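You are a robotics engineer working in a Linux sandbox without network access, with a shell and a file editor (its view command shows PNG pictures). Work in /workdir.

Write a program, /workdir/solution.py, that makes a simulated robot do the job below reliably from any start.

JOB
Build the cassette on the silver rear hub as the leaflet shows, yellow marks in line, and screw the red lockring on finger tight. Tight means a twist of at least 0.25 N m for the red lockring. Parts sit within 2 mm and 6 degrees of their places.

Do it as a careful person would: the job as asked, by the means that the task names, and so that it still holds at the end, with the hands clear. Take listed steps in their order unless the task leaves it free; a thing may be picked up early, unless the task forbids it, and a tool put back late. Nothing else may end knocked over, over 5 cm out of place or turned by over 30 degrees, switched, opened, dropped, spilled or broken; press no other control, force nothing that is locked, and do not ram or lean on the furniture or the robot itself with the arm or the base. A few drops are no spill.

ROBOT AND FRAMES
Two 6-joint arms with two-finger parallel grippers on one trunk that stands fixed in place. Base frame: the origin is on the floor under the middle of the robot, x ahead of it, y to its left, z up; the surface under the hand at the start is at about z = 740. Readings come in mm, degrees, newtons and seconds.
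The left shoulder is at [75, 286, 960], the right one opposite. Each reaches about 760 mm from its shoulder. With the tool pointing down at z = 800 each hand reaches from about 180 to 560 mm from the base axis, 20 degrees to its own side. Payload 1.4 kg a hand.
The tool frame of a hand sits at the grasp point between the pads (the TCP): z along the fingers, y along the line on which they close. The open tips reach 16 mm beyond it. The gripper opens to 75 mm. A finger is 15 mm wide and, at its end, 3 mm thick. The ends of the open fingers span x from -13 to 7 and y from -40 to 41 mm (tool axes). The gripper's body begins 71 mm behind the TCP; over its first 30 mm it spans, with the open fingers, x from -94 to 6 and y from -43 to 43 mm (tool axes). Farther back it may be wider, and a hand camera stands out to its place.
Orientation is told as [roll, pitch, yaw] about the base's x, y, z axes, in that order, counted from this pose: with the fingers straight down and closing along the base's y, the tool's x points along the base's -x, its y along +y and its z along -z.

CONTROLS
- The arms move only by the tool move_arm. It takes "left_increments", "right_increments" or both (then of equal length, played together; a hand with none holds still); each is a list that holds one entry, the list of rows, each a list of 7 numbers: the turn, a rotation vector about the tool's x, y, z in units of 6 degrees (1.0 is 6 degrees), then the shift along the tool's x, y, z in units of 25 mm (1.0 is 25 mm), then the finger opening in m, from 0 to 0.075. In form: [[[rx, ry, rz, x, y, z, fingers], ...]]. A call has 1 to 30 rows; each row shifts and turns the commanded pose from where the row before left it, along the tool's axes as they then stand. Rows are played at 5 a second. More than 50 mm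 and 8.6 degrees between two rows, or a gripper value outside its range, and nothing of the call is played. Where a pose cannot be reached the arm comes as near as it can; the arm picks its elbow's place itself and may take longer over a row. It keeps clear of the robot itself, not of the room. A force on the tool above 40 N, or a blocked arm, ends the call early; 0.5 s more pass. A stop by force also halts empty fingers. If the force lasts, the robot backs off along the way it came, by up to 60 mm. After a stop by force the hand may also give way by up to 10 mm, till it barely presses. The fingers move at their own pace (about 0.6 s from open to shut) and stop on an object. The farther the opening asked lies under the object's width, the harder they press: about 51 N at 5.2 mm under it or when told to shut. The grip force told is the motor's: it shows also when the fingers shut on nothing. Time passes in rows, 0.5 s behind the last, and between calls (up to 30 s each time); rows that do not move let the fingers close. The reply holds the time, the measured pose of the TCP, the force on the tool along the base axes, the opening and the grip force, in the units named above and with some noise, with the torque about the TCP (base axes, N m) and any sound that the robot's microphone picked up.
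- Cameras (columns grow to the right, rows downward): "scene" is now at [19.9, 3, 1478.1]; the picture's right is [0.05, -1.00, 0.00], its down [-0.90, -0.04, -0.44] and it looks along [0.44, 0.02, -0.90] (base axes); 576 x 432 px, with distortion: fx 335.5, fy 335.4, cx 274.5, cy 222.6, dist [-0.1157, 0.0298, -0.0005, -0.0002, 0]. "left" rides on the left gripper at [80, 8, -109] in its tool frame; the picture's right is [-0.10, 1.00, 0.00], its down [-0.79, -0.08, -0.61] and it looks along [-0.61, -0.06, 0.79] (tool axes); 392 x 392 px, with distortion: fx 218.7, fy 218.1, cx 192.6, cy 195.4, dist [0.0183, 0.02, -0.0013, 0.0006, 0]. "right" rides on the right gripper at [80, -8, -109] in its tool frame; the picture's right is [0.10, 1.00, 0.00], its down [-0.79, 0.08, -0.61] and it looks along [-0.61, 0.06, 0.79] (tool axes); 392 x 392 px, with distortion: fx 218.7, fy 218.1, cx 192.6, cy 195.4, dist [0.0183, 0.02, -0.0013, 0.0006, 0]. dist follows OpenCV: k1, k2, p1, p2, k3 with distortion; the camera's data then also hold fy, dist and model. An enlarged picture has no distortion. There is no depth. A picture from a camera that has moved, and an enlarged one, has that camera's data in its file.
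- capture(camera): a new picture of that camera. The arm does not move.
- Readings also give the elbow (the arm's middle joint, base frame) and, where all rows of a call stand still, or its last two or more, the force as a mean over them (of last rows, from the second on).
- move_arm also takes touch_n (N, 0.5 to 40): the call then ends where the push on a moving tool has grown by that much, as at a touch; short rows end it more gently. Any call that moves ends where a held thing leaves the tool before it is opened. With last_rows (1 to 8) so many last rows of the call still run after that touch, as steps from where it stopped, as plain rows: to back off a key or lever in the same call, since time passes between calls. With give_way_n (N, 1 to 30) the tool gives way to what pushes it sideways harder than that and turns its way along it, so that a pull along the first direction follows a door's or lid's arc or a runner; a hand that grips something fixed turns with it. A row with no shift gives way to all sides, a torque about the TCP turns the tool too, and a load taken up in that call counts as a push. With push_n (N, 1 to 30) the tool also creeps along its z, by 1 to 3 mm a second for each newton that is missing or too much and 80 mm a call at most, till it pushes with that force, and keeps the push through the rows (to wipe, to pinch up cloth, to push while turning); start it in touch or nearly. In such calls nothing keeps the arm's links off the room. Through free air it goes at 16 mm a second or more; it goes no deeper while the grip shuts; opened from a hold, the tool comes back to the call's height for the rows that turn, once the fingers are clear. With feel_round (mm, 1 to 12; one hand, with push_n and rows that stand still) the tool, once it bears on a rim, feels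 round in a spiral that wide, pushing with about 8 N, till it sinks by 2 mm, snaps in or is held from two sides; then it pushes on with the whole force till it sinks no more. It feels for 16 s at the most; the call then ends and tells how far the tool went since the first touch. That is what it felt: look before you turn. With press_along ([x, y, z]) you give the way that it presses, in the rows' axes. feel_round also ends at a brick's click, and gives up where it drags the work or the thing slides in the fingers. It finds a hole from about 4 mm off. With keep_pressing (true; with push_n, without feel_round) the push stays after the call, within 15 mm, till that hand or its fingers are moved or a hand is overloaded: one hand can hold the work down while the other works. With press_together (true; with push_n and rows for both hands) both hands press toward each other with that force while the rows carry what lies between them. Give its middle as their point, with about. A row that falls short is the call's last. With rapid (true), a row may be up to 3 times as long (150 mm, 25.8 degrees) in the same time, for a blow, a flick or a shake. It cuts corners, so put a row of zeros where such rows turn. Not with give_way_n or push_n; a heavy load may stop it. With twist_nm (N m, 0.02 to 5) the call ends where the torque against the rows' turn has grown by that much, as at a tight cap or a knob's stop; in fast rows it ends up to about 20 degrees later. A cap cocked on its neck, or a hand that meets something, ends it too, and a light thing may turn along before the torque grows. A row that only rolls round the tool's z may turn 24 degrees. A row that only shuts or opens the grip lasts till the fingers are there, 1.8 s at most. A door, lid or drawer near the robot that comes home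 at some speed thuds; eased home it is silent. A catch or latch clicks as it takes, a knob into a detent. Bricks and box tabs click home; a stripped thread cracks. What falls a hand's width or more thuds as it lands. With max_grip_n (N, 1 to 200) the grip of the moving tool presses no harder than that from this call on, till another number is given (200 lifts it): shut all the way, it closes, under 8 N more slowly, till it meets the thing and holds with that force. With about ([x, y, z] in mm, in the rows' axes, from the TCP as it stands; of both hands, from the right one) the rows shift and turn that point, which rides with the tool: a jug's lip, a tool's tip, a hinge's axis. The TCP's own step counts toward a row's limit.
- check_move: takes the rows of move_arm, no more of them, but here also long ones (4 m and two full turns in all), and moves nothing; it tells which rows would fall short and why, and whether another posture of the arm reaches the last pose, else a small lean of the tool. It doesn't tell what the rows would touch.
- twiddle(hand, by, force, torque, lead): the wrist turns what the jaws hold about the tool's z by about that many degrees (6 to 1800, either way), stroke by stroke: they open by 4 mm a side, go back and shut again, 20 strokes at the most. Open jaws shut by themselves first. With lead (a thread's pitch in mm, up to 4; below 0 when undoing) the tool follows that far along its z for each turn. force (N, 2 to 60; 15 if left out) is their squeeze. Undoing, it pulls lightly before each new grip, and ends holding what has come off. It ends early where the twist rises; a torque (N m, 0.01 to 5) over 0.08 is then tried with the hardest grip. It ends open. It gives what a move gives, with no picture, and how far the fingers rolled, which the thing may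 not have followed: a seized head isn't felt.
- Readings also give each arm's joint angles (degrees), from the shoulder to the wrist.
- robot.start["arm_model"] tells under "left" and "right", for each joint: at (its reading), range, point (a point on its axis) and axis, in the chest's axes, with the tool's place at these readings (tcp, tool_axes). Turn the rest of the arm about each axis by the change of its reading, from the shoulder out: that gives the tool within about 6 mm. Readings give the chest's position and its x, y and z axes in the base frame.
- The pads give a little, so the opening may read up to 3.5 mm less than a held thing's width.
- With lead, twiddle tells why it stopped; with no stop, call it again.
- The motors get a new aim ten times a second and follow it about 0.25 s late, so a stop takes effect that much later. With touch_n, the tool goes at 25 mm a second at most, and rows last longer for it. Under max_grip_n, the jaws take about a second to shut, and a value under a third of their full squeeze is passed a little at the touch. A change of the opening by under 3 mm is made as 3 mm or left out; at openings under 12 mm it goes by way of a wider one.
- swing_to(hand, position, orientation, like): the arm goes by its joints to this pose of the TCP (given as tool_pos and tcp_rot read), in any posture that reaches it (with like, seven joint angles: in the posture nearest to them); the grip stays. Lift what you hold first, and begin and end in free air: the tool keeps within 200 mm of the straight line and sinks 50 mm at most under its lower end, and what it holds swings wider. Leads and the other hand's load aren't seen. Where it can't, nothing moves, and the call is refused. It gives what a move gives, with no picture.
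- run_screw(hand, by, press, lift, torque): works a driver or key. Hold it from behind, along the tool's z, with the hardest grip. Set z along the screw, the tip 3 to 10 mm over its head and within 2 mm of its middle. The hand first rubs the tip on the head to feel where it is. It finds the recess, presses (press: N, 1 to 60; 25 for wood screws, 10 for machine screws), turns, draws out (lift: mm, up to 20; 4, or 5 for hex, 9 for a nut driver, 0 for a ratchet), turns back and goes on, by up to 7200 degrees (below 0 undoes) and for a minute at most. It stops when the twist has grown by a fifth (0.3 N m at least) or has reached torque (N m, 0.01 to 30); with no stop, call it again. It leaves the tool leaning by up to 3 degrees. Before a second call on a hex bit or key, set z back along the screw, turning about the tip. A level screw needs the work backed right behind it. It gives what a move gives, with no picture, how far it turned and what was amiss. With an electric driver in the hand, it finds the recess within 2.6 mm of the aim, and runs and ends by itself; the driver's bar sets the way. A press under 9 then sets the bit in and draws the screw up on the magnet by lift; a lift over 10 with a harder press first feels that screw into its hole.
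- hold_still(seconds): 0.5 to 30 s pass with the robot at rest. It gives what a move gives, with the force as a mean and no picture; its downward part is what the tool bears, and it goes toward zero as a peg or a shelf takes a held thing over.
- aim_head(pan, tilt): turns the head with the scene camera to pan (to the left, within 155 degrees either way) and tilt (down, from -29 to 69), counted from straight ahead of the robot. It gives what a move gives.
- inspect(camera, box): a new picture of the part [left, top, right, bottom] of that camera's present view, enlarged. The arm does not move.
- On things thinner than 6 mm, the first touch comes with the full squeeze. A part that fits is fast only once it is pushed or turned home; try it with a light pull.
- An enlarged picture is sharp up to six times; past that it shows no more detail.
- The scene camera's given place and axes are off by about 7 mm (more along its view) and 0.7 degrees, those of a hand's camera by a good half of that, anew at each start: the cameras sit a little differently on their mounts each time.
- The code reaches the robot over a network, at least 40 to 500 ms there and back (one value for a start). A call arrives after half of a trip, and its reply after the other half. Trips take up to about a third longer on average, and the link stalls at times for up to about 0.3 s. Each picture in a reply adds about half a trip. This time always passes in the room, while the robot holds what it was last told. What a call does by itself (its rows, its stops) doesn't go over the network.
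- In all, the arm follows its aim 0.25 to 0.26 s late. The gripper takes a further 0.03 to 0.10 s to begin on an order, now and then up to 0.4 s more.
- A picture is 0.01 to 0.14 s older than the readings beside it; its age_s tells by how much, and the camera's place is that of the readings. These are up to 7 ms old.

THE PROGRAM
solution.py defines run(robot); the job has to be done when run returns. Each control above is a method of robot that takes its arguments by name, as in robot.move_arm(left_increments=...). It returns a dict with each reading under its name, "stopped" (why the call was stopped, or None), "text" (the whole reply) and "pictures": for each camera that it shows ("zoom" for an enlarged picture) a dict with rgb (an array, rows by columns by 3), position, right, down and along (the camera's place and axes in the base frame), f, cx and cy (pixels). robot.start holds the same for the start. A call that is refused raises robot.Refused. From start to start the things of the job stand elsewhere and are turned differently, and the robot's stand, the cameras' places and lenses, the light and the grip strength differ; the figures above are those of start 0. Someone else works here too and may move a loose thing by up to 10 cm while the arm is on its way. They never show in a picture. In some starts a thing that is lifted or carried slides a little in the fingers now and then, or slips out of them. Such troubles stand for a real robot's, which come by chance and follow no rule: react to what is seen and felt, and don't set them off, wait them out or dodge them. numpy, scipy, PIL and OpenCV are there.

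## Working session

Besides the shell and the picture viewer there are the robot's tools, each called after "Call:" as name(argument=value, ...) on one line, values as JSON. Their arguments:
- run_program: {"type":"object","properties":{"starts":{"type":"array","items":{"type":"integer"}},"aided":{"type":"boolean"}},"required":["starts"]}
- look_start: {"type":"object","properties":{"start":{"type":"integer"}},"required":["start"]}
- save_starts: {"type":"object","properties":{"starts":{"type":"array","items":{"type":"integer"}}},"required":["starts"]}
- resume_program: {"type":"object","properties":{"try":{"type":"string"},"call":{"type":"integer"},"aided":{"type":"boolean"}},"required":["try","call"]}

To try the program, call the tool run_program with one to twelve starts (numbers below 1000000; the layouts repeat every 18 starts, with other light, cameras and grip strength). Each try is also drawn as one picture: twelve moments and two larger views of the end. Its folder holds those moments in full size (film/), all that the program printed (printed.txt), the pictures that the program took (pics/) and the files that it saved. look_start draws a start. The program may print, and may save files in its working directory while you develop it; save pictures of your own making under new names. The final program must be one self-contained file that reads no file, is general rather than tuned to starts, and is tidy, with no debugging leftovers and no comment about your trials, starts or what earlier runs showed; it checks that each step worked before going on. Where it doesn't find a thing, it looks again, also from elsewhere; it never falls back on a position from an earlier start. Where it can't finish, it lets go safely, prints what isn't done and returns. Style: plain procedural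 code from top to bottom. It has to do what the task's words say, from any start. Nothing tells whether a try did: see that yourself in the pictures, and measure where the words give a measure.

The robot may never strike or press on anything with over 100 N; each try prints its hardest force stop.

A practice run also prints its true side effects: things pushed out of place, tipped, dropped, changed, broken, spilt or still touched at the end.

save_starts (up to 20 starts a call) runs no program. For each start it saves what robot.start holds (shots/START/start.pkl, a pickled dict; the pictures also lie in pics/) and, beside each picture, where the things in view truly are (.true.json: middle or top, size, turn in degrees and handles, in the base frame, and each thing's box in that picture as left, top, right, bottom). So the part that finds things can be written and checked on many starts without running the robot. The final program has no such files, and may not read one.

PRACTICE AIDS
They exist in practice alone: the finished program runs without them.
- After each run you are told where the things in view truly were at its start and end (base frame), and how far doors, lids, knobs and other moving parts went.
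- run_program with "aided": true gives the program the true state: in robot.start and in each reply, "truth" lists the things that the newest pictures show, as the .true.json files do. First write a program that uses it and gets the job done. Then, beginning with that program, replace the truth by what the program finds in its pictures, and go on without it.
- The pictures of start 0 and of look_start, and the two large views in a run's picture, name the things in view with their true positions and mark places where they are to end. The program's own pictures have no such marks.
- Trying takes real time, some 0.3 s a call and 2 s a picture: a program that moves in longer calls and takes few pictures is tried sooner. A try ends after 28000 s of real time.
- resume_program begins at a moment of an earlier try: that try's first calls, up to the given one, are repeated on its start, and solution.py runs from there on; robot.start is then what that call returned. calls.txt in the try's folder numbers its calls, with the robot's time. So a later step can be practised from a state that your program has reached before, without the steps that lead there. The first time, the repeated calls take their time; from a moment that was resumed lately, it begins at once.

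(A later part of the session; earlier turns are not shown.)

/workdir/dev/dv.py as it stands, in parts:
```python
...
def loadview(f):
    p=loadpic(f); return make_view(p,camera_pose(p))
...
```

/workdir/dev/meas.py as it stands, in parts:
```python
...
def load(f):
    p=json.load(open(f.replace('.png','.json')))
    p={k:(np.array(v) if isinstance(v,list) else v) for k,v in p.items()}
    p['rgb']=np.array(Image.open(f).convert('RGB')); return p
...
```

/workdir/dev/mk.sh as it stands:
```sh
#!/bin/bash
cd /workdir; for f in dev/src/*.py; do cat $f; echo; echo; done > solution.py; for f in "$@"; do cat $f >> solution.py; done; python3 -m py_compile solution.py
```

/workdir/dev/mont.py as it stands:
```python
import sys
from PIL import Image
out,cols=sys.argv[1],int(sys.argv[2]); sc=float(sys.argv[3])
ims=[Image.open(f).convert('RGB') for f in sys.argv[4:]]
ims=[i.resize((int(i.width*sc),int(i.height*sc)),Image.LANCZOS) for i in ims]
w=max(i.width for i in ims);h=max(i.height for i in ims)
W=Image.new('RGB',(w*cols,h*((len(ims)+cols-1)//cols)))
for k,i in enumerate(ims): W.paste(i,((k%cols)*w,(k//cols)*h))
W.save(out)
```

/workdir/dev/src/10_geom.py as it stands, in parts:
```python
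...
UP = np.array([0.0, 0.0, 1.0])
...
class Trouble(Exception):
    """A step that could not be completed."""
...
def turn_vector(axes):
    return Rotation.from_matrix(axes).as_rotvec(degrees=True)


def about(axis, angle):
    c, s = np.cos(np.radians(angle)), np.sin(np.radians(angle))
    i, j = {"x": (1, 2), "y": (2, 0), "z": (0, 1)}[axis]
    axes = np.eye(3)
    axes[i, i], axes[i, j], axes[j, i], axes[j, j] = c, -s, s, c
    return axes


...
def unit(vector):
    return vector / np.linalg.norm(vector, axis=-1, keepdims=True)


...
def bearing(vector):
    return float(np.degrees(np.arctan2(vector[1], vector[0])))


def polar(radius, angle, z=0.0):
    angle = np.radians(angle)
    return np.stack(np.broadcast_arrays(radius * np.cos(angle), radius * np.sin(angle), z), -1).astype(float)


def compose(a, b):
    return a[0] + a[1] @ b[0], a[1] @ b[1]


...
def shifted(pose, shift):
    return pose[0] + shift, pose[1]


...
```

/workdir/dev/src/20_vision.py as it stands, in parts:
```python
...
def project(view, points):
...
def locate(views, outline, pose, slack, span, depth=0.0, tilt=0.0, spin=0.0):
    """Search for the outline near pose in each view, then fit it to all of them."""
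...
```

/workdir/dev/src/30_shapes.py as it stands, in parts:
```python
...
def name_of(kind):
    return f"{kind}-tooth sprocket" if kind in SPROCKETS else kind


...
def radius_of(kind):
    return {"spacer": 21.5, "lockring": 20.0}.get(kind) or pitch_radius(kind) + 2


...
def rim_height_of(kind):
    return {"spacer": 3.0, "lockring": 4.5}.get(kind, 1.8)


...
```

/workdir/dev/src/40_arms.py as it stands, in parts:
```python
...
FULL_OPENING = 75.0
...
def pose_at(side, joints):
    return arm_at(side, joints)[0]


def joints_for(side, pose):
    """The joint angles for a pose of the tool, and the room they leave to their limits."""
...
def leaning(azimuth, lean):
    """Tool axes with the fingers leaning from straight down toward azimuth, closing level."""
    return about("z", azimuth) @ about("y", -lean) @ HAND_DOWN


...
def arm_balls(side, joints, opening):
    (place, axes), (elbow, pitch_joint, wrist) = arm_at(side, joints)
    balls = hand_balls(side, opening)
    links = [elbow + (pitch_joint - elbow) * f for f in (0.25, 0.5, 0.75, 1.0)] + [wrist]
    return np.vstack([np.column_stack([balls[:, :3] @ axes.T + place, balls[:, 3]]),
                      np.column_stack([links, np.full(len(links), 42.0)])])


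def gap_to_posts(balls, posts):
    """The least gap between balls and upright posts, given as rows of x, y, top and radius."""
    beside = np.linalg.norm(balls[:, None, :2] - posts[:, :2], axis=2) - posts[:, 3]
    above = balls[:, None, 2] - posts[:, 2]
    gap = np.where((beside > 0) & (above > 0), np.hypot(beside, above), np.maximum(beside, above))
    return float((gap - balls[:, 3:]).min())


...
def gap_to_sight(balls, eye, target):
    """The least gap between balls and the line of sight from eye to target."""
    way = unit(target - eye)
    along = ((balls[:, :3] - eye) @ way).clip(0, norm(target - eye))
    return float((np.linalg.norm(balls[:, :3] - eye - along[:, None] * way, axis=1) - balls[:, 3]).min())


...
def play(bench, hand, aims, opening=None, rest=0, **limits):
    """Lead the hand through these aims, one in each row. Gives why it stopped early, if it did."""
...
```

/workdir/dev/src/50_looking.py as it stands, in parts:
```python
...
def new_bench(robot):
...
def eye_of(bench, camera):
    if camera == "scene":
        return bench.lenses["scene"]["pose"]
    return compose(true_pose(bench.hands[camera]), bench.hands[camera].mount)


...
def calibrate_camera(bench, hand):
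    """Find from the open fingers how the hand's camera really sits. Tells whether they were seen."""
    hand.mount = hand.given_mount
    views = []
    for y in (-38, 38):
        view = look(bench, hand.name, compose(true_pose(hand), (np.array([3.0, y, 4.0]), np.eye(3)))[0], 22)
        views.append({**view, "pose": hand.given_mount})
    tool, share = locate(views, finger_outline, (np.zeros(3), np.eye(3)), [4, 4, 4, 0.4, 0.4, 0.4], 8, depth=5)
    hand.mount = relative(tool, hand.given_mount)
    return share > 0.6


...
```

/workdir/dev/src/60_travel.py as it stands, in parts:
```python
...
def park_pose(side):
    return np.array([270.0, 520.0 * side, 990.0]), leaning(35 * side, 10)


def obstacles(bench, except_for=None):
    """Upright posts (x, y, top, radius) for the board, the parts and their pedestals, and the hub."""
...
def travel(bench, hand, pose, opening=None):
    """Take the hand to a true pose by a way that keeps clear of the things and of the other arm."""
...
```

View /workdir/pics/a.png

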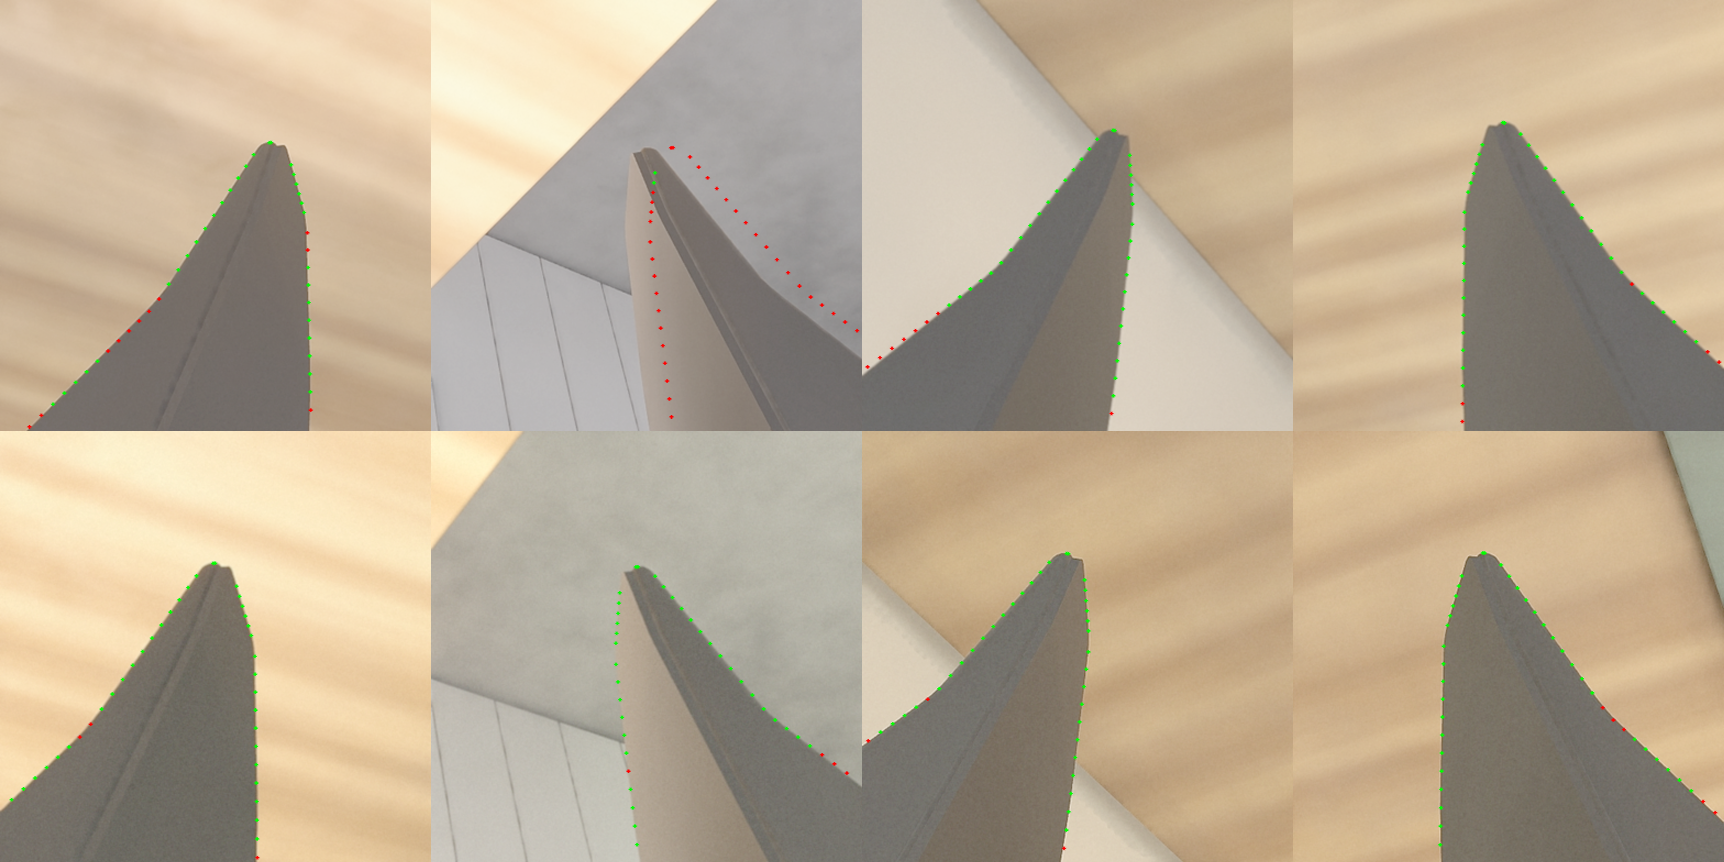

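```bash
cd /workdir; python3 - <<'E'
s=open('dev/src/50_looking.py').read()
s=s.replace('''    tool, share = locate(views, finger_outline, (np.zeros(3), np.eye(3)), [4, 4, 4, 0.4, 0.4, 0.4], 8, depth=5)
''','''    guesses = [(depth * unit(hand.given_mount[0]), np.eye(3)) for depth in range(-12, 13, 2)]
    fits = [locate(views, finger_outline, guess, [5, 5, 5, 0.4, 0.4, 0.4], 10) for guess in guesses]
    tool, share = max(fits, key=lambda fit: fit[1])
''')
open('dev/src/50_looking.py','w').write(s)
E
cat > dev/src/70_grasps.py <<'E'
# ---------------------------------------------------------------- choosing a grasp
# Parts that fit between the fingers are taken by the rim. The wider sprockets are pinched by
# their faces where they overhang the pedestal: the hand comes in pitched, to clear the board.

TIP_DEPTH = {"spacer": 2.5, "lockring": -0.6, 11: 2.5, 13: 3.0}
PINCH_OPENING = 22.0


def is_pinched(kind):
    return 2 * radius_of(kind) > FULL_OPENING


def rim_grasp(kind, azimuth, lean):
    """The tool's pose in the part's frame, with the fingertips just below the rim."""
    height = TIP_DEPTH.get(kind, 3.5) + rim_height_of(kind) / 2
    sin, cos = np.sin(np.radians(lean)), np.cos(np.radians(lean))
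    inward = min(max(height, 3.0) / max(2 * sin * cos, 0.01), 5.5)
    contact = np.array([7 - inward * cos, 0, 16 - height / cos + inward * sin])
    axes = leaning(azimuth, lean)
    return -rim_height_of(kind) / 2 * UP - axes @ contact, axes


def pinch_grasp(kind, azimuth, roll, pitch):
    """The tool's pose in the part's frame, pitched about the middle of the pinch."""
    depth = min(22.0, radius_of(kind) - 26)
    axes = leaning(azimuth, 90 - pitch) @ about("z", roll)
    middle = polar(depth / 2 - radius_of(kind), azimuth, -0.9)
    return middle - axes @ [0, 0, 16 - depth / 2], axes


def grasps_of(kind):
    """Pairs of the tool's pose for taking the part and for holding it, in the part's frame."""
    if is_pinched(kind):
        return [(pinch_grasp(kind, azimuth, roll, pitch), pinch_grasp(kind, azimuth, roll, 0), 0.4 * (pitch - 22))
                for azimuth in range(0, 360, 8) for roll in (90, -90) for pitch in (22, 28, 34, 40)]
    return [(rim_grasp(kind, azimuth, lean),) * 2 + (0.25 * lean,)
            for azimuth in range(0, 360, 10) for lean in range(0, 46, 5)]


def ready_pose(kind, pose):
    """Where the hand waits to look at the part before it goes to the pose for taking it."""
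    back = unit(pose[1][:, 2] * [1, 1, 0] + 1e-9)
    return shifted(pose, 22 * UP - 32 * back if is_pinched(kind) else 35 * UP)


def plan_grasp(bench, part):
    """The hand and the grasp that leave the most room at the part and at the hub."""
    posts, eye = obstacles(bench, part), eye_of(bench, "scene")[0]
    opening = PINCH_OPENING if is_pinched(part.kind) else FULL_OPENING
    best = None
    for hand in bench.hands.values():
        for take, hold, cost in grasps_of(part.kind):
            at_hub, at_part = compose(bench.hub, hold), compose(part.pose, take)
            poses = [at_hub, shifted(at_hub, 35 * UP), at_part, ready_pose(part.kind, at_part), shifted(at_part, 60 * UP)]
            postures = []
            for pose in poses:
                postures.append(joints_for(hand.side, pose))
                if postures[-1][1] < 3:
                    break
            else:
                balls = [arm_balls(hand.side, postures[i][0], opening) for i in (0, 2, 3)]
                body = [b[:len(b) - 17].tolist() + b[-5:].tolist() for b in balls]
                gap = min(gap_to_posts(np.array(b), posts) for b in body)
                sight = gap_to_sight(np.array(body[0]), eye, bench.hub[0])
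                room = min(room for _, room in postures)
                score = min(room, 14) + 2 * min(gap, 6) + 0.3 * min(sight, 25) - cost
                if gap > 1 and (best is None or score > best.score):
                    best = SimpleNamespace(hand=hand, take=take, hold=hold, score=score, info=(room, gap, sight))
    if best is None:
        raise Trouble(f"neither hand can bring the {name_of(part.kind)} to the hub")
    return best
E
cat > dev/fake.py <<'E'
LAY={28:(15,325,-78),24:(20,170,-105),21:(-145,335,-70),19:(-130,210,-98),15:(-145,100,-108),17:(30,-140,-76),11:(35,-243,-102),13:(35,-335,-81)}
HUBS=[(435,-5),(485,-5),(435,-55),(485,95),(435,45),(535,-55),(485,-55),(535,45),(535,-5),(485,-105),(435,95)]
def fake(hub):
    b=new_bench(SimpleNamespace(start=pickle.load(open('shots/0/start.pkl','rb'))))
    b.hub=(np.array([*hub,880.]),about('z',180)); H=np.array([*hub,0.])
    b.parts=[SimpleNamespace(kind=N,pose=(H+(x,y,773.8 if N==11 else 770.8),about('z',a-90))) for N,(x,y,a) in LAY.items()]
    b.parts+=[SimpleNamespace(kind='spacer',pose=(H+(x,y,773.8),about('z',180))) for x in(-75,-160) for y in(-125,-200,-275)]
    b.parts+=[SimpleNamespace(kind='lockring',pose=(H+(-110,-350,771),about('z',180)))]
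    b.floor=749
    return b
E
cat > /tmp/a.py <<'E'
exec(open('dev/dv.py').read()); exec(open('dev/fake.py').read())
for hub in [HUBS[i] for i in (0,3,5,7,9,10)]:
    b=fake(hub); print(hub); t=time.time()
    for p in [b.parts[i] for i in (0,1,2,3,4,5,6,7,8,13,14)]:
        try:
            g=plan_grasp(b,p); z=(b.hub[1]@g.take[1])[:,2]
            print(f'  {p.kind} {g.hand.name[0]} az {bearing(z):.0f} lean {np.degrees(np.arccos(-z[2])):.0f} y{g.hold[1][2,1]:.0f}',np.round(g.info),end=';')
        except Trouble as e: print('  ',p.kind,'NONE',end=';')
        if is_pinched(p.kind): b.posts.append((*p.pose[0][:2],773,21.5)); b.parts=[q if q is not p else SimpleNamespace(kind='spacer',pose=p.pose) for q in b.parts]
    print(round(time.time()-t,1))
E
python3 /tmp/a.py
```

```text
(435, -5)
  28 l az 12 lean 62 y1 [ 9.  7. 73.];  24 l az 12 lean 50 y1 [10.  9. 67.];  21 l az -92 lean 68 y-1 [  9.   8. 104.];  19 l az -92 lean 68 y-1 [  9.   8. 104.];  15 r az 30 lean 15 y0 [14. 58. 17.];  17 r az 30 lean 15 y0 [14. 40. 17.];  11 r az 30 lean 15 y0 [14. 64. 17.];  13 r az 30 lean 15 y0 [14. 63. 17.];  spacer r az 30 lean 15 y0 [14. 30. 17.];  spacer r az 30 lean 15 y0 [14. 63. 17.];  lockring r az 30 lean 15 y0 [14. 64. 17.];1.5
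(485, 95)
  28 l az 20 lean 62 y1 [ 5.  7. 66.];  24 l az 28 lean 62 y1 [ 7.  7. 62.];  21 l az -76 lean 62 y-1 [  9.  16. 104.];  19 r az 76 lean 50 y1 [16. 11. 94.];  15 l az -20 lean 15 y0 [16. 63. 21.];  17 l az -50 lean 30 y0 [17. 17. 11.];  11 r az 80 lean 45 y0 [17. 25. 18.];  13 r az 80 lean 45 y0 [17. 26. 17.];  spacer l az -20 lean 15 y0 [17. 57. 21.];  spacer l az -100 lean 30 y0 [14. 41. 26.];  lockring r az 80 lean 45 y0 [17. 27. 18.];1.2
(535, -55)
  28 l az -76 lean 68 y-1 [ 20.   7. 107.];  24 l az -68 lean 62 y-1 [12.  7. 93.];  21 l az -84 lean 68 y-1 [ 20.   8. 101.];  19 l az 12 lean 68 y1 [15.  8. 57.];  15 r az 80 lean 40 y0 [15. 38. 27.];  17 r az 70 lean 35 y0 [14. 27. 20.];  11 r az 80 lean 40 y0 [15. 32. 28.];  13 r az 20 lean 30 y0 [20. 54. 13.];  spacer r az 80 lean 40 y0 [15. 14. 27.];  spacer r az 80 lean 40 y0 [15. 41. 27.];  lockring r az 70 lean 35 y0 [16. 53. 21.];1.1
(535, 45)
  28 l az -68 lean 68 y-1 [ 12.   7. 109.];  24 l az 20 lean 62 y1 [16.  7. 58.];  21 l az -76 lean 68 y-1 [ 17.   8. 103.];  19 l az 28 lean 68 y1 [ 9.  8. 61.];  15 l az -80 lean 40 y0 [14. 17. 26.];  17 r az 70 lean 45 y0 [16.  6. 16.];  11 r az 70 lean 45 y0 [16. 29. 17.];  13 r az 20 lean 40 y0 [16. 35. 10.];  spacer l az -80 lean 40 y0 [14. 19. 26.];  spacer l az -70 lean 40 y0 [15. 19. 21.];  lockring r az 70 lean 45 y0 [16. 27. 18.];1.0
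(485, -105)
  28 l az -84 lean 68 y-1 [ 20.   7. 108.];  24 l az -76 lean 62 y-1 [17.  7. 95.];  21 l az -92 lean 68 y-1 [ 19.   8. 102.];  19 l az -92 lean 68 y-1 [ 19.   8. 102.];  15 r az 20 lean 15 y0 [18. 54. 24.];  17 r az 20 lean 15 y0 [18. 48. 24.];  11 r az 20 lean 15 y0 [18. 64. 24.];  13 r az 20 lean 15 y0 [18. 63. 24.];  spacer r az 20 lean 15 y0 [19. 31. 23.];  spacer r az 20 lean 15 y0 [19. 63. 23.];  lockring r az 20 lean 15 y0 [18. 64. 23.];1.4
(435, 95)
   28 NONE;   24 NONE;  21 l az -84 lean 62 y-1 [  3.  16. 104.];  19 r az 92 lean 50 y1 [ 18.  11. 102.];  15 l az 0 lean 0 y0 [14. 64. 23.];  17 l az -10 lean 25 y0 [15. 48. 11.];  11 r az 100 lean 45 y0 [16. 17. 24.];  13 r az 30 lean 30 y0 [14. 60. 10.];  spacer l az 0 lean 0 y0 [13.  6. 29.];  spacer l az -90 lean 20 y0 [15. 62. 15.];  lockring l az -80 lean 40 y0 [15. 15. 23.];1.3
```

```bash
cd /workdir; cat > /tmp/a.py <<'E'
exec(open('dev/dv.py').read()); exec(open('dev/fake.py').read())
b=fake((435,95))
for p in b.parts[:2]:
  posts=obstacles(b,p)
  for side in (1,-1):
   for roll in (90,-90):
    for az in range(-110,121,10):
      hold=compose(b.hub,pinch_grasp(p.kind,az+180,roll,0)); q,r=joints_for(side,hold)
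      if r<-5: continue
      s=f'{p.kind} {side} roll {roll} az {az} hub room {r:.0f} {q.round()}'
      ok=False
      for pitch in (22,34,46):
        t=compose(p.pose,pinch_grasp(p.kind,az+180,roll,pitch)); q,r=joints_for(side,t); r2=joints_for(side,ready_pose(p.kind,t))[1]
        B=arm_balls(side,q,22); B=np.vstack([B[:-17],B[-5:]]); s+=f' | {r:.0f} {r2:.0f} g{gap_to_posts(B,posts):.0f}'; ok|=r>-3
      if ok: print(s,q.round())
E
python3 /tmp/a.py
```

```text
28 1 roll 90 az 20 hub room -0 [ 60.  52. 126. -88. 170. -90.] | -3 -2 g-4 | 23 16 g13 | 28 22 g21 [  1.  29. 147. -35. 112. -65.]
28 1 roll 90 az 30 hub room -2 [ 60.  55. 116. -81. 180. -90.] | 15 21 g-15 | 30 26 g0 | 36 31 g17 [  5.  31. 139. -24. 120. -53.]
28 1 roll -90 az -80 hub room 2 [ -3.  53. 123. -86.   7.  90.] | -20 -28 g7 | 8 -4 g24 | 21 12 g40 [-38.  65.  63.  67.  48. -22.]
24 1 roll 90 az 20 hub room 0 [ 59.  52. 126. -88. 169. -90.] | -11 -13 g-4 | 19 11 g13 | 24 18 g23 [ 21.  28. 151. -40. 108. -71.]
24 1 roll 90 az 30 hub room -0 [ 58.  55. 116. -81. 178. -90.] | 4 8 g-4 | 25 19 g9 | 31 25 g20 [ 25.  29. 144. -30. 117. -59.]
24 1 roll -90 az -80 hub room 2 [ -2.  53. 123. -86.   8.  90.] | -25 -31 g-16 | 3 -11 g0 | 18 8 g17 [-15.  66.  62.  70.  49. -27.]
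24 -1 roll 90 az 60 hub room -2 [ 32.  52. 128. -90.  62.  90.] | 25 24 g-33 | 23 23 g-28 | 22 22 g-32 [53. 64. 70.  2. 96. 96.]
24 -1 roll 90 az 70 hub room 3 [ 28.  53. 121. -85.  48.  90.] | 30 30 g-40 | 31 31 g-39 | 25 32 g-33 [50. 66. 67.  3. 87. 87.]
24 -1 roll 90 az 80 hub room 10 [ 25.  56. 112. -78.  35.  90.] | 35 36 g-62 | 33 39 g-39 | 18 34 g-37 [48. 69. 60.  9. 78. 77.]
24 -1 roll 90 az 90 hub room 17 [ 24.  60. 101. -71.  24.  90.] | 30 42 g-53 | 22 36 g-39 | 8 22 g-36 [45. 75. 46. 19. 70. 68.]
24 -1 roll 90 az 100 hub room 11 [ 23.  65.  89. -64.  13.  90.] | 16 29 g-31 | 8 20 g-24 | -5 6 g-21 [43. 91. 14. 40. 63. 58.]
24 -1 roll 90 az 110 hub room 1 [ 23.  71.  74. -55.   3.  90.] | -1 8 g-50 | -9 -1 g-30 | -21 -12 g-33 [42. 90. 14. 46. 56. 47.]
24 -1 roll -90 az 30 hub room -0 [ 63.  52. 126. -88. 123. -90.] | -1 8 g-17 | -9 -1 g1 | -21 -13 g17 [ 68.  90.  14.  46. 124. -46.]
24 -1 roll -90 az 40 hub room -5 [ 58.  51. 132. -93. 108. -90.] | 16 28 g-17 | 8 20 g0 | -5 6 g-3 [ 67.  91.  14.  40. 117. -57.]
24 -1 roll -90 az 80 hub room -3 [ 33.  51. 130. -91.  43. -90.] | 25 24 g-45 | 23 23 g-31 | 22 22 g-12 [ 57.  64.  70.   2.  84. -96.]
24 -1 roll -90 az 90 hub room 1 [ 29.  53. 124. -87.  29. -90.] | 19 18 g-46 | 15 14 g-31 | 12 11 g-12 [  54.   64.   70.    4.   75. -106.]
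24 -1 roll -90 az 100 hub room 7 [ 26.  55. 115. -81.  16. -90.] | 12 11 g-39 | 6 4 g-29 | 2 0 g-19 [  51.   66.   65.   10.   67. -116.]
24 -1 roll -90 az 110 hub room 2 [ 24.  59. 105. -74.   4. -90.] | 4 1 g-62 | -5 -7 g-43 | -10 -12 g-37 [  48.   70.   55.   21.   59. -128.]
```

```bash
cd /workdir
python3 - <<'E'
import pickle
s=pickle.load(open('/workdir/shots/0/start.pkl','rb'))
print({k:(v if k!='joints' else [j['range'] for j in v]) for k,v in s['arm_model']['left'].items()} if isinstance(s['arm_model']['left'],dict) else s['arm_model']['left'])
E
cat > dev/e3.py <<'E'
import pickle,time
np.set_printoptions(precision=2,suppress=True,linewidth=200)
def run(robot):
    bench=new_bench(robot); L=[]
    for hand in bench.hands.values():
        travel(bench,hand,park_pose(hand.side),75.)
    rng=np.random.default_rng(1)
    for name,base in (('left',(np.array([460,130,960.]),leaning(-70,90)@about('z',-90))),('right',(np.array([480,-150,950.]),leaning(40,30)))):
        hand=bench.hands[name]; s=hand.side
        travel(bench,hand,base); q0=joints_for(s,base)[0]; print(name,joints_for(s,base))
        def go(qs,rest=0): play(bench,hand,[pose_at(s,q) for q in qs],rest=rest); return joints_for(s,hand.read)[0]
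        def show(tag,q,t):
            a,b=pose_at(s,q),pose_at(s,t); print(tag,q-t,a[0]-b[0],turn_vector(a[1]@b[1].T)); L.append((name,tag,q-t))
        D=np.array([1,-1.5,-1.5,2,2,2.])
        for tag,prof in (('runup2',[1.5,1.5,.7,0]),('runup5',[1.5,1.5,1.2,.9,.6,.3,0]),('dither',[1.5,-1.2,1,-.8,.6,-.45,.3,-.15,0])):
            for k in range(6):
                t=q0+rng.uniform(-.7,.7,6); show(tag,go([t+D*f for f in prof]),t)
        # slow ramps, all joints
        q=go([q0+D,q0+D,q0])
        for sgn in (-1,1):
            for k in range(1,13):
                t=q0+np.sign(D)*(-.15*k if sgn<0 else -1.8+.25*k); q=go([t]); print('ramp',(t-q0)*np.sign(D),(q-q0)*np.sign(D))
        travel(bench,hand,park_pose(hand.side),75.)
E
dev/mk.sh dev/e3.py
```

```text
{'at': [42.39, 13.85, 0.0, 87.34, 78.81, 89.7, 42.49], 'range': [[-148.0, 173.0], [-88.0, 118.0], [0.0, 0.0], [2.0, 175.0], [-88.0, 88.0], [2.0, 178.0], [-118.0, 118.0]], 'point': [[60.0, 300.0, -40.9], [74.8, 286.5, 0.0], [74.8, 286.5, 0.0], [121.4, 243.9, 256.3], [307.5, 74.0, 267.6], [336.7, 47.4, 193.6], [307.4, 73.9, 158.3]], 'axis': [[0.0, 0.0, -1.0], [0.6742, 0.7385, 0.0], [0.0, 0.0, 0.0], [0.6742, 0.7385, 0.0], [0.6742, 0.7385, 0.0], [0.7385, -0.6742, -0.0001], [0.0036, 0.0039, 1.0]], 'slides': [False, False, False, False, False, False, False], 'tcp': [263.0, 73.3, 27.5], 'tool_axes': [[-1.0, -0.0017, 0.0036], [-0.0017, 1.0, -0.0039], [-0.0036, -0.0039, -1.0]]}
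```

Call:
run_program(starts=[6])

```text
start 6: the program ran to its end; ended at 171 s after 94 calls; force stops 0; side effects: none; picture: runs/011_start6/film.png
truly, at the start (base frame, mm): twenty-eight-tooth sprocket middle [550.0, 270.0, 770.0], turned -78.0 degrees; black spacer ring middle [375.0, -180.0, 772.0], turned -90.0 degrees; twenty-four-tooth sprocket middle [555.0, 115.0, 770.0], turned -105.0 degrees; black spacer ring middle [375.0, -255.0, 772.0], turned -90.0 degrees; twenty-one-tooth sprocket middle [390.0, 280.0, 770.0], turned -70.0 degrees; black spacer ring middle [375.0, -330.0, 772.0], turned -90.0 degrees; nineteen-tooth sprocket middle [405.0, 155.0, 770.0], turned -98.0 degrees; black spacer ring middle [460.0, -180.0, 772.0], turned -90.0 degrees; seventeen-tooth sprocket middle [565.0, -195.0, 770.0], turned -76.0 degrees; black spacer ring middle [460.0, -255.0, 772.0], turned -90.0 degrees; fifteen-tooth sprocket middle [390.0, 45.0, 770.0], turned -108.0 degrees; black spacer ring middle [460.0, -330.0, 772.0], turned -90.0 degrees; thirteen-tooth sprocket middle [570.0, -390.0, 770.0], turned -81.0 degrees; eleven-tooth sprocket middle [570.0, -298.0, 771.0], turned -102.0 degrees; red lockring middle [425.0, -405.0, 766.0], turned -90.0 degrees
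truly, at the end (base frame, mm): twenty-eight-tooth sprocket middle [550.0, 270.0, 770.0], turned -78.0 degrees; black spacer ring middle [375.0, -180.0, 772.0], turned -90.0 degrees; twenty-four-tooth sprocket middle [555.0, 115.0, 770.0], turned -105.0 degrees; black spacer ring middle [375.0, -255.0, 772.0], turned -90.0 degrees; twenty-one-tooth sprocket middle [390.0, 280.0, 770.0], turned -70.0 degrees; black spacer ring middle [375.0, -330.0, 772.0], turned -90.0 degrees; nineteen-tooth sprocket middle [405.0, 155.0, 770.0], turned -98.0 degrees; black spacer ring middle [460.0, -180.0, 772.0], turned -90.0 degrees; seventeen-tooth sprocket middle [565.0, -195.0, 770.0], turned -76.0 degrees; black spacer ring middle [460.0, -255.0, 772.0], turned -90.0 degrees; fifteen-tooth sprocket middle [390.0, 45.0, 770.0], turned -108.0 degrees; black spacer ring middle [460.0, -330.0, 772.0], turned -90.0 degrees; thirteen-tooth sprocket middle [570.0, -390.0, 770.0], turned -81.0 degrees; eleven-tooth sprocket middle [570.0, -298.0, 771.0], turned -102.0 degrees; red lockring middle [425.0, -405.0, 766.0], turned -90.0 degrees
p5 [ 0.33 -0.56 -0.54  0.75  0.51  0.43] [-1.01  1.1   6.12] [-0.17 -0.34 -0.28]
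runup5 [ 0.29 -0.64 -0.19  0.36  0.43  0.54] [-1.12  1.1   5.3 ] [-0.   -0.4  -0.39]
dither [-0.09 -0.2   0.43 -0.17 -0.26 -0.31] [-0.98 -0.48 -0.65] [0.08 0.02 0.3 ]
dither [-0.1  -0.19  0.32 -0.16  0.04  0.03] [-0.41 -1.01 -0.17] [-0.01 -0.04 -0.14]
dither [ 0.04  0.01  0.02  0.35  0.15 -0.02] [-1.38 -0.6  -0.73] [-0.25  0.32 -0.02]
dither [-0.01 -0.13  0.45 -0.11 -0.03 -0.04] [-1.47 -0.43 -1.5 ] [-0.05  0.2   0.04]
dither [-0.05  0.05  0.    0.04 -0.22 -0.09] [-0.21  0.12 -0.36] [0.12 0.12 0.13]
dither [ 0.04  0.08 -0.01  0.34 -0.03  0.13] [-1.53  0.05 -0.97] [-0.05  0.45 -0.06]
ramp [-0.15 -0.15 -0.15 -0.15 -0.15 -0.15] [ 0.01  0.68 -0.01  0.14 -0.02  0.37]
ramp [-0.3 -0.3 -0.3 -0.3 -0.3 -0.3] [-0.11  0.6  -0.28 -0.08 -0.09  0.16]
ramp [-0.45 -0.45 -0.45 -0.45 -0.45 -0.45] [-0.25  0.5  -0.55 -0.3  -0.22 -0.17]
ramp [-0.6 -0.6 -0.6 -0.6 -0.6 -0.6] [-0.26  0.39 -0.64 -0.59 -0.26 -0.16]
ramp [-0.75 -0.75 -0.75 -0.75 -0.75 -0.75] [-0.47 -0.05 -0.72 -0.46 -0.52 -0.56]
ramp [-0.9 -0.9 -0.9 -0.9 -0.9 -0.9] [-0.65 -0.09 -0.67 -0.52 -0.63 -0.69]
ramp [-1.05 -1.05 -1.05 -1.05 -1.05 -1.05] [-0.75 -0.05 -1.2  -0.99 -0.68 -0.78]
ramp [-1.2 -1.2 -1.2 -1.2 -1.2 -1.2] [-0.93 -0.43 -1.47 -1.16 -0.81 -0.86]
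ramp [-1.35 -1.35 -1.35 -1.35 -1.35 -1.35] [-0.92 -0.57 -1.4  -1.14 -0.77 -0.87]
ramp [-1.5 -1.5 -1.5 -1.5 -1.5 -1.5] [-1.09 -0.53 -1.48 -1.36 -0.83 -0.98]
ramp [-1.65 -1.65 -1.65 -1.65 -1.65 -1.65] [-1.26 -1.09 -1.39 -1.16 -1.14 -1.36]
ramp [-1.8 -1.8 -1.8 -1.8 -1.8 -1.8] [-1.43 -1.22 -1.43 -1.32 -1.18 -1.42]
ramp [-1.55 -1.55 -1.55 -1.55 -1.55 -1.55] [-1.31 -1.21 -1.36 -1.15 -1.13 -1.42]
ramp [-1.3 -1.3 -1.3 -1.3 -1.3 -1.3] [-1.26 -1.15 -1.36 -1.1  -1.11 -1.37]
ramp [-1.05 -1.05 -1.05 -1.05 -1.05 -1.05] [-1.14 -1.1  -1.43 -1.   -1.11 -1.29]
ramp [-0.8 -0.8 -0.8 -0.8 -0.8 -0.8] [-1.12 -1.22 -0.97 -0.66 -1.15 -1.36]
ramp [-0.55 -0.55 -0.55 -0.55 -0.55 -0.55] [-0.68 -0.91 -1.04 -0.74 -0.61 -0.73]
ramp [-0.3 -0.3 -0.3 -0.3 -0.3 -0.3] [-0.46 -0.92 -0.98 -0.51 -0.54 -0.58]
ramp [-0.05 -0.05 -0.05 -0.05 -0.05 -0.05] [-0.37 -0.84 -0.4   0.01 -0.44 -0.47]
ramp [0.2 0.2 0.2 0.2 0.2 0.2] [ 0.06 -0.12 -0.27 -0.01  0.16 -0.02]
ramp [0.45 0.45 0.45 0.45 0.45 0.45] [ 0.15 -0.13 -0.18  0.25  0.23  0.11]
ramp [0.7 0.7 0.7 0.7 0.7 0.7] [ 0.5  -0.1   0.41  0.73  0.31  0.36]
ramp [0.95 0.95 0.95 0.95 0.95 0.95] [0.7  0.12 0.88 1.26 0.46 0.38]
ramp [1.2 1.2 1.2 1.2 1.2 1.2] [1.19 0.72 0.85 1.16 1.18 1.02]
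```

```bash
cd /workdir; grep -v ramp runs/011_start6/printed.txt | cut -c1-110
```

```text
left (array([ -0.2 ,  36.14, 125.32, -71.46,  19.8 ,  90.  ]), np.float64(16.53903030896157))
runup2 [ 0.3  -0.77 -0.39  0.69  0.58  0.13] [ 2.3  -1.92  5.69] [-0.04 -0.34  0.28]
runup2 [ 0.23 -0.4  -0.36 -0.23  0.33  0.45] [ 1.58 -1.49  4.85] [-0.17 -0.57  0.1 ]
runup2 [ 0.24 -0.9  -0.16  0.41  0.41  0.39] [ 1.11 -1.54  6.3 ] [-0.13 -0.29  0.17]
runup2 [ 0.28 -0.7  -0.37  0.22  0.59  0.2 ] [ 2.25 -1.78  5.97] [-0.07 -0.67  0.31]
runup2 [ 0.38 -0.38 -0.15  0.47  0.3   0.04] [ 0.28 -2.59  2.42] [-0.01 -0.02 -0.08]
runup2 [ 0.21 -0.11 -0.7  -0.37  0.28  0.9 ] [ 2.74 -1.39  4.77] [-0.31 -0.33  0.07]
runup5 [ 0.32 -0.57 -0.24 -0.25  0.78  0.79] [ 2.22 -1.98  5.81] [-0.29 -0.33  0.46]
runup5 [ 0.42 -0.89 -0.36  0.81  0.73 -0.09] [ 2.21 -2.69  5.99] [ 0.03 -0.52  0.32]
runup5 [ 0.4  -0.33 -0.29  0.39  0.53  0.35] [ 1.52 -2.61  2.93] [-0.11  0.1   0.13]
runup5 [ 0.24 -0.19 -0.19 -0.33  0.38  0.4 ] [ 1.12 -1.56  2.8 ] [-0.14 -0.32  0.14]
runup5 [ 0.4  -0.86 -0.16  0.64  0.81  0.12] [ 1.74 -2.55  5.44] [-0.05 -0.26  0.41]
runup5 [ 0.37 -0.73 -0.3   0.94  0.56  0.02] [ 1.71 -2.43  4.54] [ 0.01 -0.08  0.19]
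dither [ 0.12 -0.07  0.19  0.82  0.13 -0.46] [-0.69 -0.81 -1.92] [0.16 0.51 0.01]
dither [ 0.16  0.28  0.22 -0.62  0.04  0.43] [-1.2  -1.11 -1.39] [-0.15  0.29 -0.12]
dither [-0.03 -0.03  0.27 -0.2   0.1   0.01] [-0.58  0.27 -0.49] [-0.01  0.05  0.14]
dither [ 0.01 -0.    0.03  0.07  0.11 -0.17] [ 0.19 -0.05 -0.32] [ 0.05 -0.06  0.1 ]
dither [ 0.04  0.25  0.1  -0.97  0.07  0.47] [-0.28 -0.23 -0.15] [-0.16 -0.19  0.03]
dither [ 0.06  0.05  0.18 -0.04  0.02  0.07] [-0.81 -0.44 -0.91] [-0.02  0.26 -0.05]
right (array([ 17.43,  21.82,  87.35,  42.77,  78.94, -19.79]), np.float64(45.2320911143519))
runup2 [ 0.15 -1.05  0.02  0.03  0.1   0.12] [-0.57  0.86  7.64] [ 0.28 -0.93 -0.  ]
runup2 [ 0.39 -1.1  -0.21  0.38  0.37  0.63] [-1.55  2.05  8.75] [ 0.23 -0.78 -0.33]
runup2 [ 0.33 -0.68 -0.35  0.42  0.09  0.23] [-0.87  2.25  6.47] [ 0.19 -0.53  0.08]
runup2 [ 0.25 -0.74 -0.36  0.35  0.24  0.15] [-0.33  1.33  7.04] [ 0.08 -0.73  0.  ]
runup2 [ 0.38 -0.7  -0.55  0.6   0.26  0.4 ] [-0.77  2.35  7.46] [ 0.13 -0.57 -0.09]
runup2 [ 0.43 -0.49 -0.97  0.74  0.46  0.6 ] [0.2  2.65 8.07] [ 0.07 -0.61 -0.31]
runup5 [ 0.27 -0.59 -0.38  0.45  0.32  0.39] [-0.66  1.32  5.83] [ 0.03 -0.45 -0.22]
runup5 [ 0.29 -0.86 -0.16  0.24  0.41  0.53] [-0.82  1.23  6.84] [ 0.1  -0.67 -0.37]
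runup5 [ 0.3  -0.47 -0.15  0.4   0.31  0.48] [-1.53  1.36  3.73] [-0.01 -0.14 -0.26]
runup5 [ 0.23 -0.67 -0.01  0.3   0.19  0.4 ] [-1.64  1.08  4.59] [ 0.11 -0.28 -0.21]
runup5 [ 0.33 -0.56 -0.54  0.75  0.51  0.43] [-1.01  1.1   6.12] [-0.17 -0.34 -0.28]
runup5 [ 0.29 -0.64 -0.19  0.36  0.43  0.54] [-1.12  1.1   5.3 ] [-0.   -0.4  -0.39]
dither [-0.09 -0.2   0.43 -0.17 -0.26 -0.31] [-0.98 -0.48 -0.65] [0.08 0.02 0.3 ]
dither [-0.1  -0.19  0.32 -0.16  0.04  0.03] [-0.41 -1.01 -0.17] [-0.01 -0.04 -0.14]
dither [ 0.04  0.01  0.02  0.35  0.15 -0.02] [-1.38 -0.6  -0.73] [-0.25  0.32 -0.02]
dither [-0.01 -0.13  0.45 -0.11 -0.03 -0.04] [-1.47 -0.43 -1.5 ] [-0.05  0.2   0.04]
dither [-0.05  0.05  0.    0.04 -0.22 -0.09] [-0.21  0.12 -0.36] [0.12 0.12 0.13]
dither [ 0.04  0.08 -0.01  0.34 -0.03  0.13] [-1.53  0.05 -0.97] [-0.05  0.45 -0.06]
```

```bash
cd /workdir; cat > dev/e3.py <<'E'
import pickle,time
np.set_printoptions(precision=2,suppress=True,linewidth=200)
def run(robot):
    bench=new_bench(robot); out=open('res.txt','w')
    for hand in bench.hands.values():
        travel(bench,hand,park_pose(hand.side),75.)
    rng=np.random.default_rng(1)
    for name,base in (('left',(np.array([460,130,960.]),leaning(-70,90)@about('z',-90))),('right',(np.array([480,-150,950.]),leaning(40,30)))):
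        hand=bench.hands[name]; s=hand.side
        travel(bench,hand,base); q0=joints_for(s,base)[0]
        def go(qs,rest=0): play(bench,hand,[pose_at(s,q) for q in qs],rest=rest); return joints_for(s,hand.read)[0]
        LAG=np.array([.35,.7,.4,.5,.45,.4])
        for tag,sg,amp,rep in (('a',[1,-1,1,1,1,1],np.linspace(2.5,.7,8),1),('b',[1,-1,-1,1,1,1],np.linspace(2.5,.7,8),1),('c',[1,-1,1,1,1,1],np.linspace(4,1,12),1),('d',[1,-1,1,1,1,1],np.linspace(1.8,.6,12),1),('e',[1,-1,1,1,1,1],np.linspace(2,.6,8),2),('f',[1,-1,1,1,1,1],np.linspace(3,.8,24),1)):
            E=[]
            for k in range(10):
                t=q0+rng.uniform(-.7,.7,6); q=go([t+LAG*sg*f*(-1)**(i+k) for i,f in enumerate(amp) for _ in range(rep)]+[t])
                a,b=pose_at(s,q),pose_at(s,t); E.append(np.r_[q-t,a[0]-b[0],turn_vector(a[1]@b[1].T)])
            E=np.array(E); print(name,tag,'std',E.std(0)[:6],E.std(0)[6:9],E.std(0)[9:],'mean',E.mean(0)[6:9],file=out)
        travel(bench,hand,park_pose(hand.side),75.)
E
dev/mk.sh dev/e3.py
```

```text
(no output)
```

Call:
run_program(starts=[6])

```text
start 6: the program ran to its end; ended at 484 s after 128 calls; force stops 0; side effects: none; picture: runs/012_start6/film.png
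truly, at the start (base frame, mm): twenty-eight-tooth sprocket middle [550.0, 270.0, 770.0], turned -78.0 degrees; black spacer ring middle [375.0, -180.0, 772.0], turned -90.0 degrees; twenty-four-tooth sprocket middle [555.0, 115.0, 770.0], turned -105.0 degrees; black spacer ring middle [375.0, -255.0, 772.0], turned -90.0 degrees; twenty-one-tooth sprocket middle [390.0, 280.0, 770.0], turned -70.0 degrees; black spacer ring middle [375.0, -330.0, 772.0], turned -90.0 degrees; nineteen-tooth sprocket middle [405.0, 155.0, 770.0], turned -98.0 degrees; black spacer ring middle [460.0, -180.0, 772.0], turned -90.0 degrees; seventeen-tooth sprocket middle [565.0, -195.0, 770.0], turned -76.0 degrees; black spacer ring middle [460.0, -255.0, 772.0], turned -90.0 degrees; fifteen-tooth sprocket middle [390.0, 45.0, 770.0], turned -108.0 degrees; black spacer ring middle [460.0, -330.0, 772.0], turned -90.0 degrees; thirteen-tooth sprocket middle [570.0, -390.0, 770.0], turned -81.0 degrees; eleven-tooth sprocket middle [570.0, -298.0, 771.0], turned -102.0 degrees; red lockring middle [425.0, -405.0, 766.0], turned -90.0 degrees
truly, at the end (base frame, mm): twenty-eight-tooth sprocket middle [550.0, 270.0, 770.0], turned -78.0 degrees; black spacer ring middle [375.0, -180.0, 772.0], turned -90.0 degrees; twenty-four-tooth sprocket middle [555.0, 115.0, 770.0], turned -105.0 degrees; black spacer ring middle [375.0, -255.0, 772.0], turned -90.0 degrees; twenty-one-tooth sprocket middle [390.0, 280.0, 770.0], turned -70.0 degrees; black spacer ring middle [375.0, -330.0, 772.0], turned -90.0 degrees; nineteen-tooth sprocket middle [405.0, 155.0, 770.0], turned -98.0 degrees; black spacer ring middle [460.0, -180.0, 772.0], turned -90.0 degrees; seventeen-tooth sprocket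 middle [565.0, -195.0, 770.0], turned -76.0 degrees; black spacer ring middle [460.0, -255.0, 772.0], turned -90.0 degrees; fifteen-tooth sprocket middle [390.0, 45.0, 770.0], turned -108.0 degrees; black spacer ring middle [460.0, -330.0, 772.0], turned -90.0 degrees; thirteen-tooth sprocket middle [570.0, -390.0, 770.0], turned -81.0 degrees; eleven-tooth sprocket middle [570.0, -298.0, 771.0], turned -102.0 degrees; red lockring middle [425.0, -405.0, 766.0], turned -90.0 degrees
```

```bash
cd /workdir; cat runs/012*/res.txt
```

```text
left a std [0.04 0.13 0.11 0.31 0.09 0.21] [0.37 0.26 0.51] [0.07 0.16 0.11] mean [ 0.31  0.03 -0.74]
left b std [0.08 0.19 0.06 0.49 0.07 0.26] [0.3  0.51 0.56] [0.09 0.28 0.04] mean [ 0.45 -0.2  -0.78]
left c std [0.09 0.1  0.1  0.36 0.12 0.19] [0.24 0.59 0.73] [0.07 0.36 0.09] mean [ 0.31  0.23 -0.74]
left d std [0.05 0.1  0.1  0.45 0.1  0.26] [0.27 0.37 0.34] [0.09 0.15 0.08] mean [ 0.19  0.14 -0.38]
left e std [0.05 0.12 0.08 0.49 0.15 0.25] [0.4  0.33 0.83] [0.08 0.3  0.13] mean [ 0.74  0.07 -0.27]
left f std [0.04 0.08 0.12 0.17 0.08 0.1 ] [0.42 0.28 0.54] [0.03 0.18 0.08] mean [ 0.84  0.75 -0.6 ]
right a std [0.03 0.12 0.15 0.18 0.05 0.06] [0.29 0.3  0.91] [0.04 0.15 0.06] mean [-0.73  0.18 -1.22]
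right b std [0.07 0.08 0.14 0.11 0.13 0.1 ] [0.62 0.48 0.57] [0.08 0.13 0.1 ] mean [ 0.02  0.13 -1.22]
right c std [0.07 0.08 0.17 0.18 0.1  0.11] [0.78 0.49 0.8 ] [0.09 0.17 0.11] mean [-0.28 -0.06 -1.71]
right d std [0.06 0.08 0.15 0.12 0.11 0.11] [0.45 0.25 0.52] [0.09 0.12 0.12] mean [-0.1   0.46 -2.19]
right e std [0.05 0.09 0.14 0.18 0.12 0.1 ] [0.75 0.33 0.99] [0.1  0.23 0.09] mean [-0.33  0.52 -2.16]
right f std [0.03 0.07 0.13 0.18 0.1  0.08] [0.78 0.31 0.73] [0.08 0.18 0.09] mean [-0.24  0.19 -2.17]
```

```bash
cd /workdir
cat > /tmp/a.py <<'E'
exec(open('dev/dv.py').read())
from scipy.optimize import least_squares
for st,hub,C in ((0,(435,-5),[(193,52),(373,57),(358,174),(203,171)]),(14,(535,-55),[(220,66),(360,59),(351,153),(232,161)])):
    v=loadview(sorted(glob.glob(f'runs/010_start{st}/pics/*scene.png'))[-1])
    def P(x):
        R=about('z',x[2])@about('y',x[3]); return np.array([x[0],x[1],740])+np.array([[0,x[4],x[5]],[0,-x[4],x[5]],[0,-x[4],0],[0,x[4],0]])@R.T
    r=least_squares(lambda x:(project(v,P(x))-C).ravel(),[600,0,0,30,200,300]); print(r.x,r.fun.std(),(P(r.x)-[*hub,0]).round())
E
python3 /tmp/a.py; python3 dev/mont.py pics/a.png 6 .5 $(for i in $(seq 0 17); do ls shots/$i/pics/*scene.png 2>/dev/null || ls shots/$i/*scene.png; done)
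```

```text
[570.01 -14.15  -1.56  32.21 212.2  298.79] 0.4094752602113905 [[ 300.  199.  993.]
 [ 288. -226.  993.]
 [ 129. -221.  740.]
 [ 141.  203.  740.]]
[668.46 -61.64   5.35  26.91 204.5  294.35] 0.11398691790296962 [[ 247.  209. 1002.]
 [ 285. -198. 1002.]
 [ 153. -210.  740.]
 [ 114.  197.  740.]]
```

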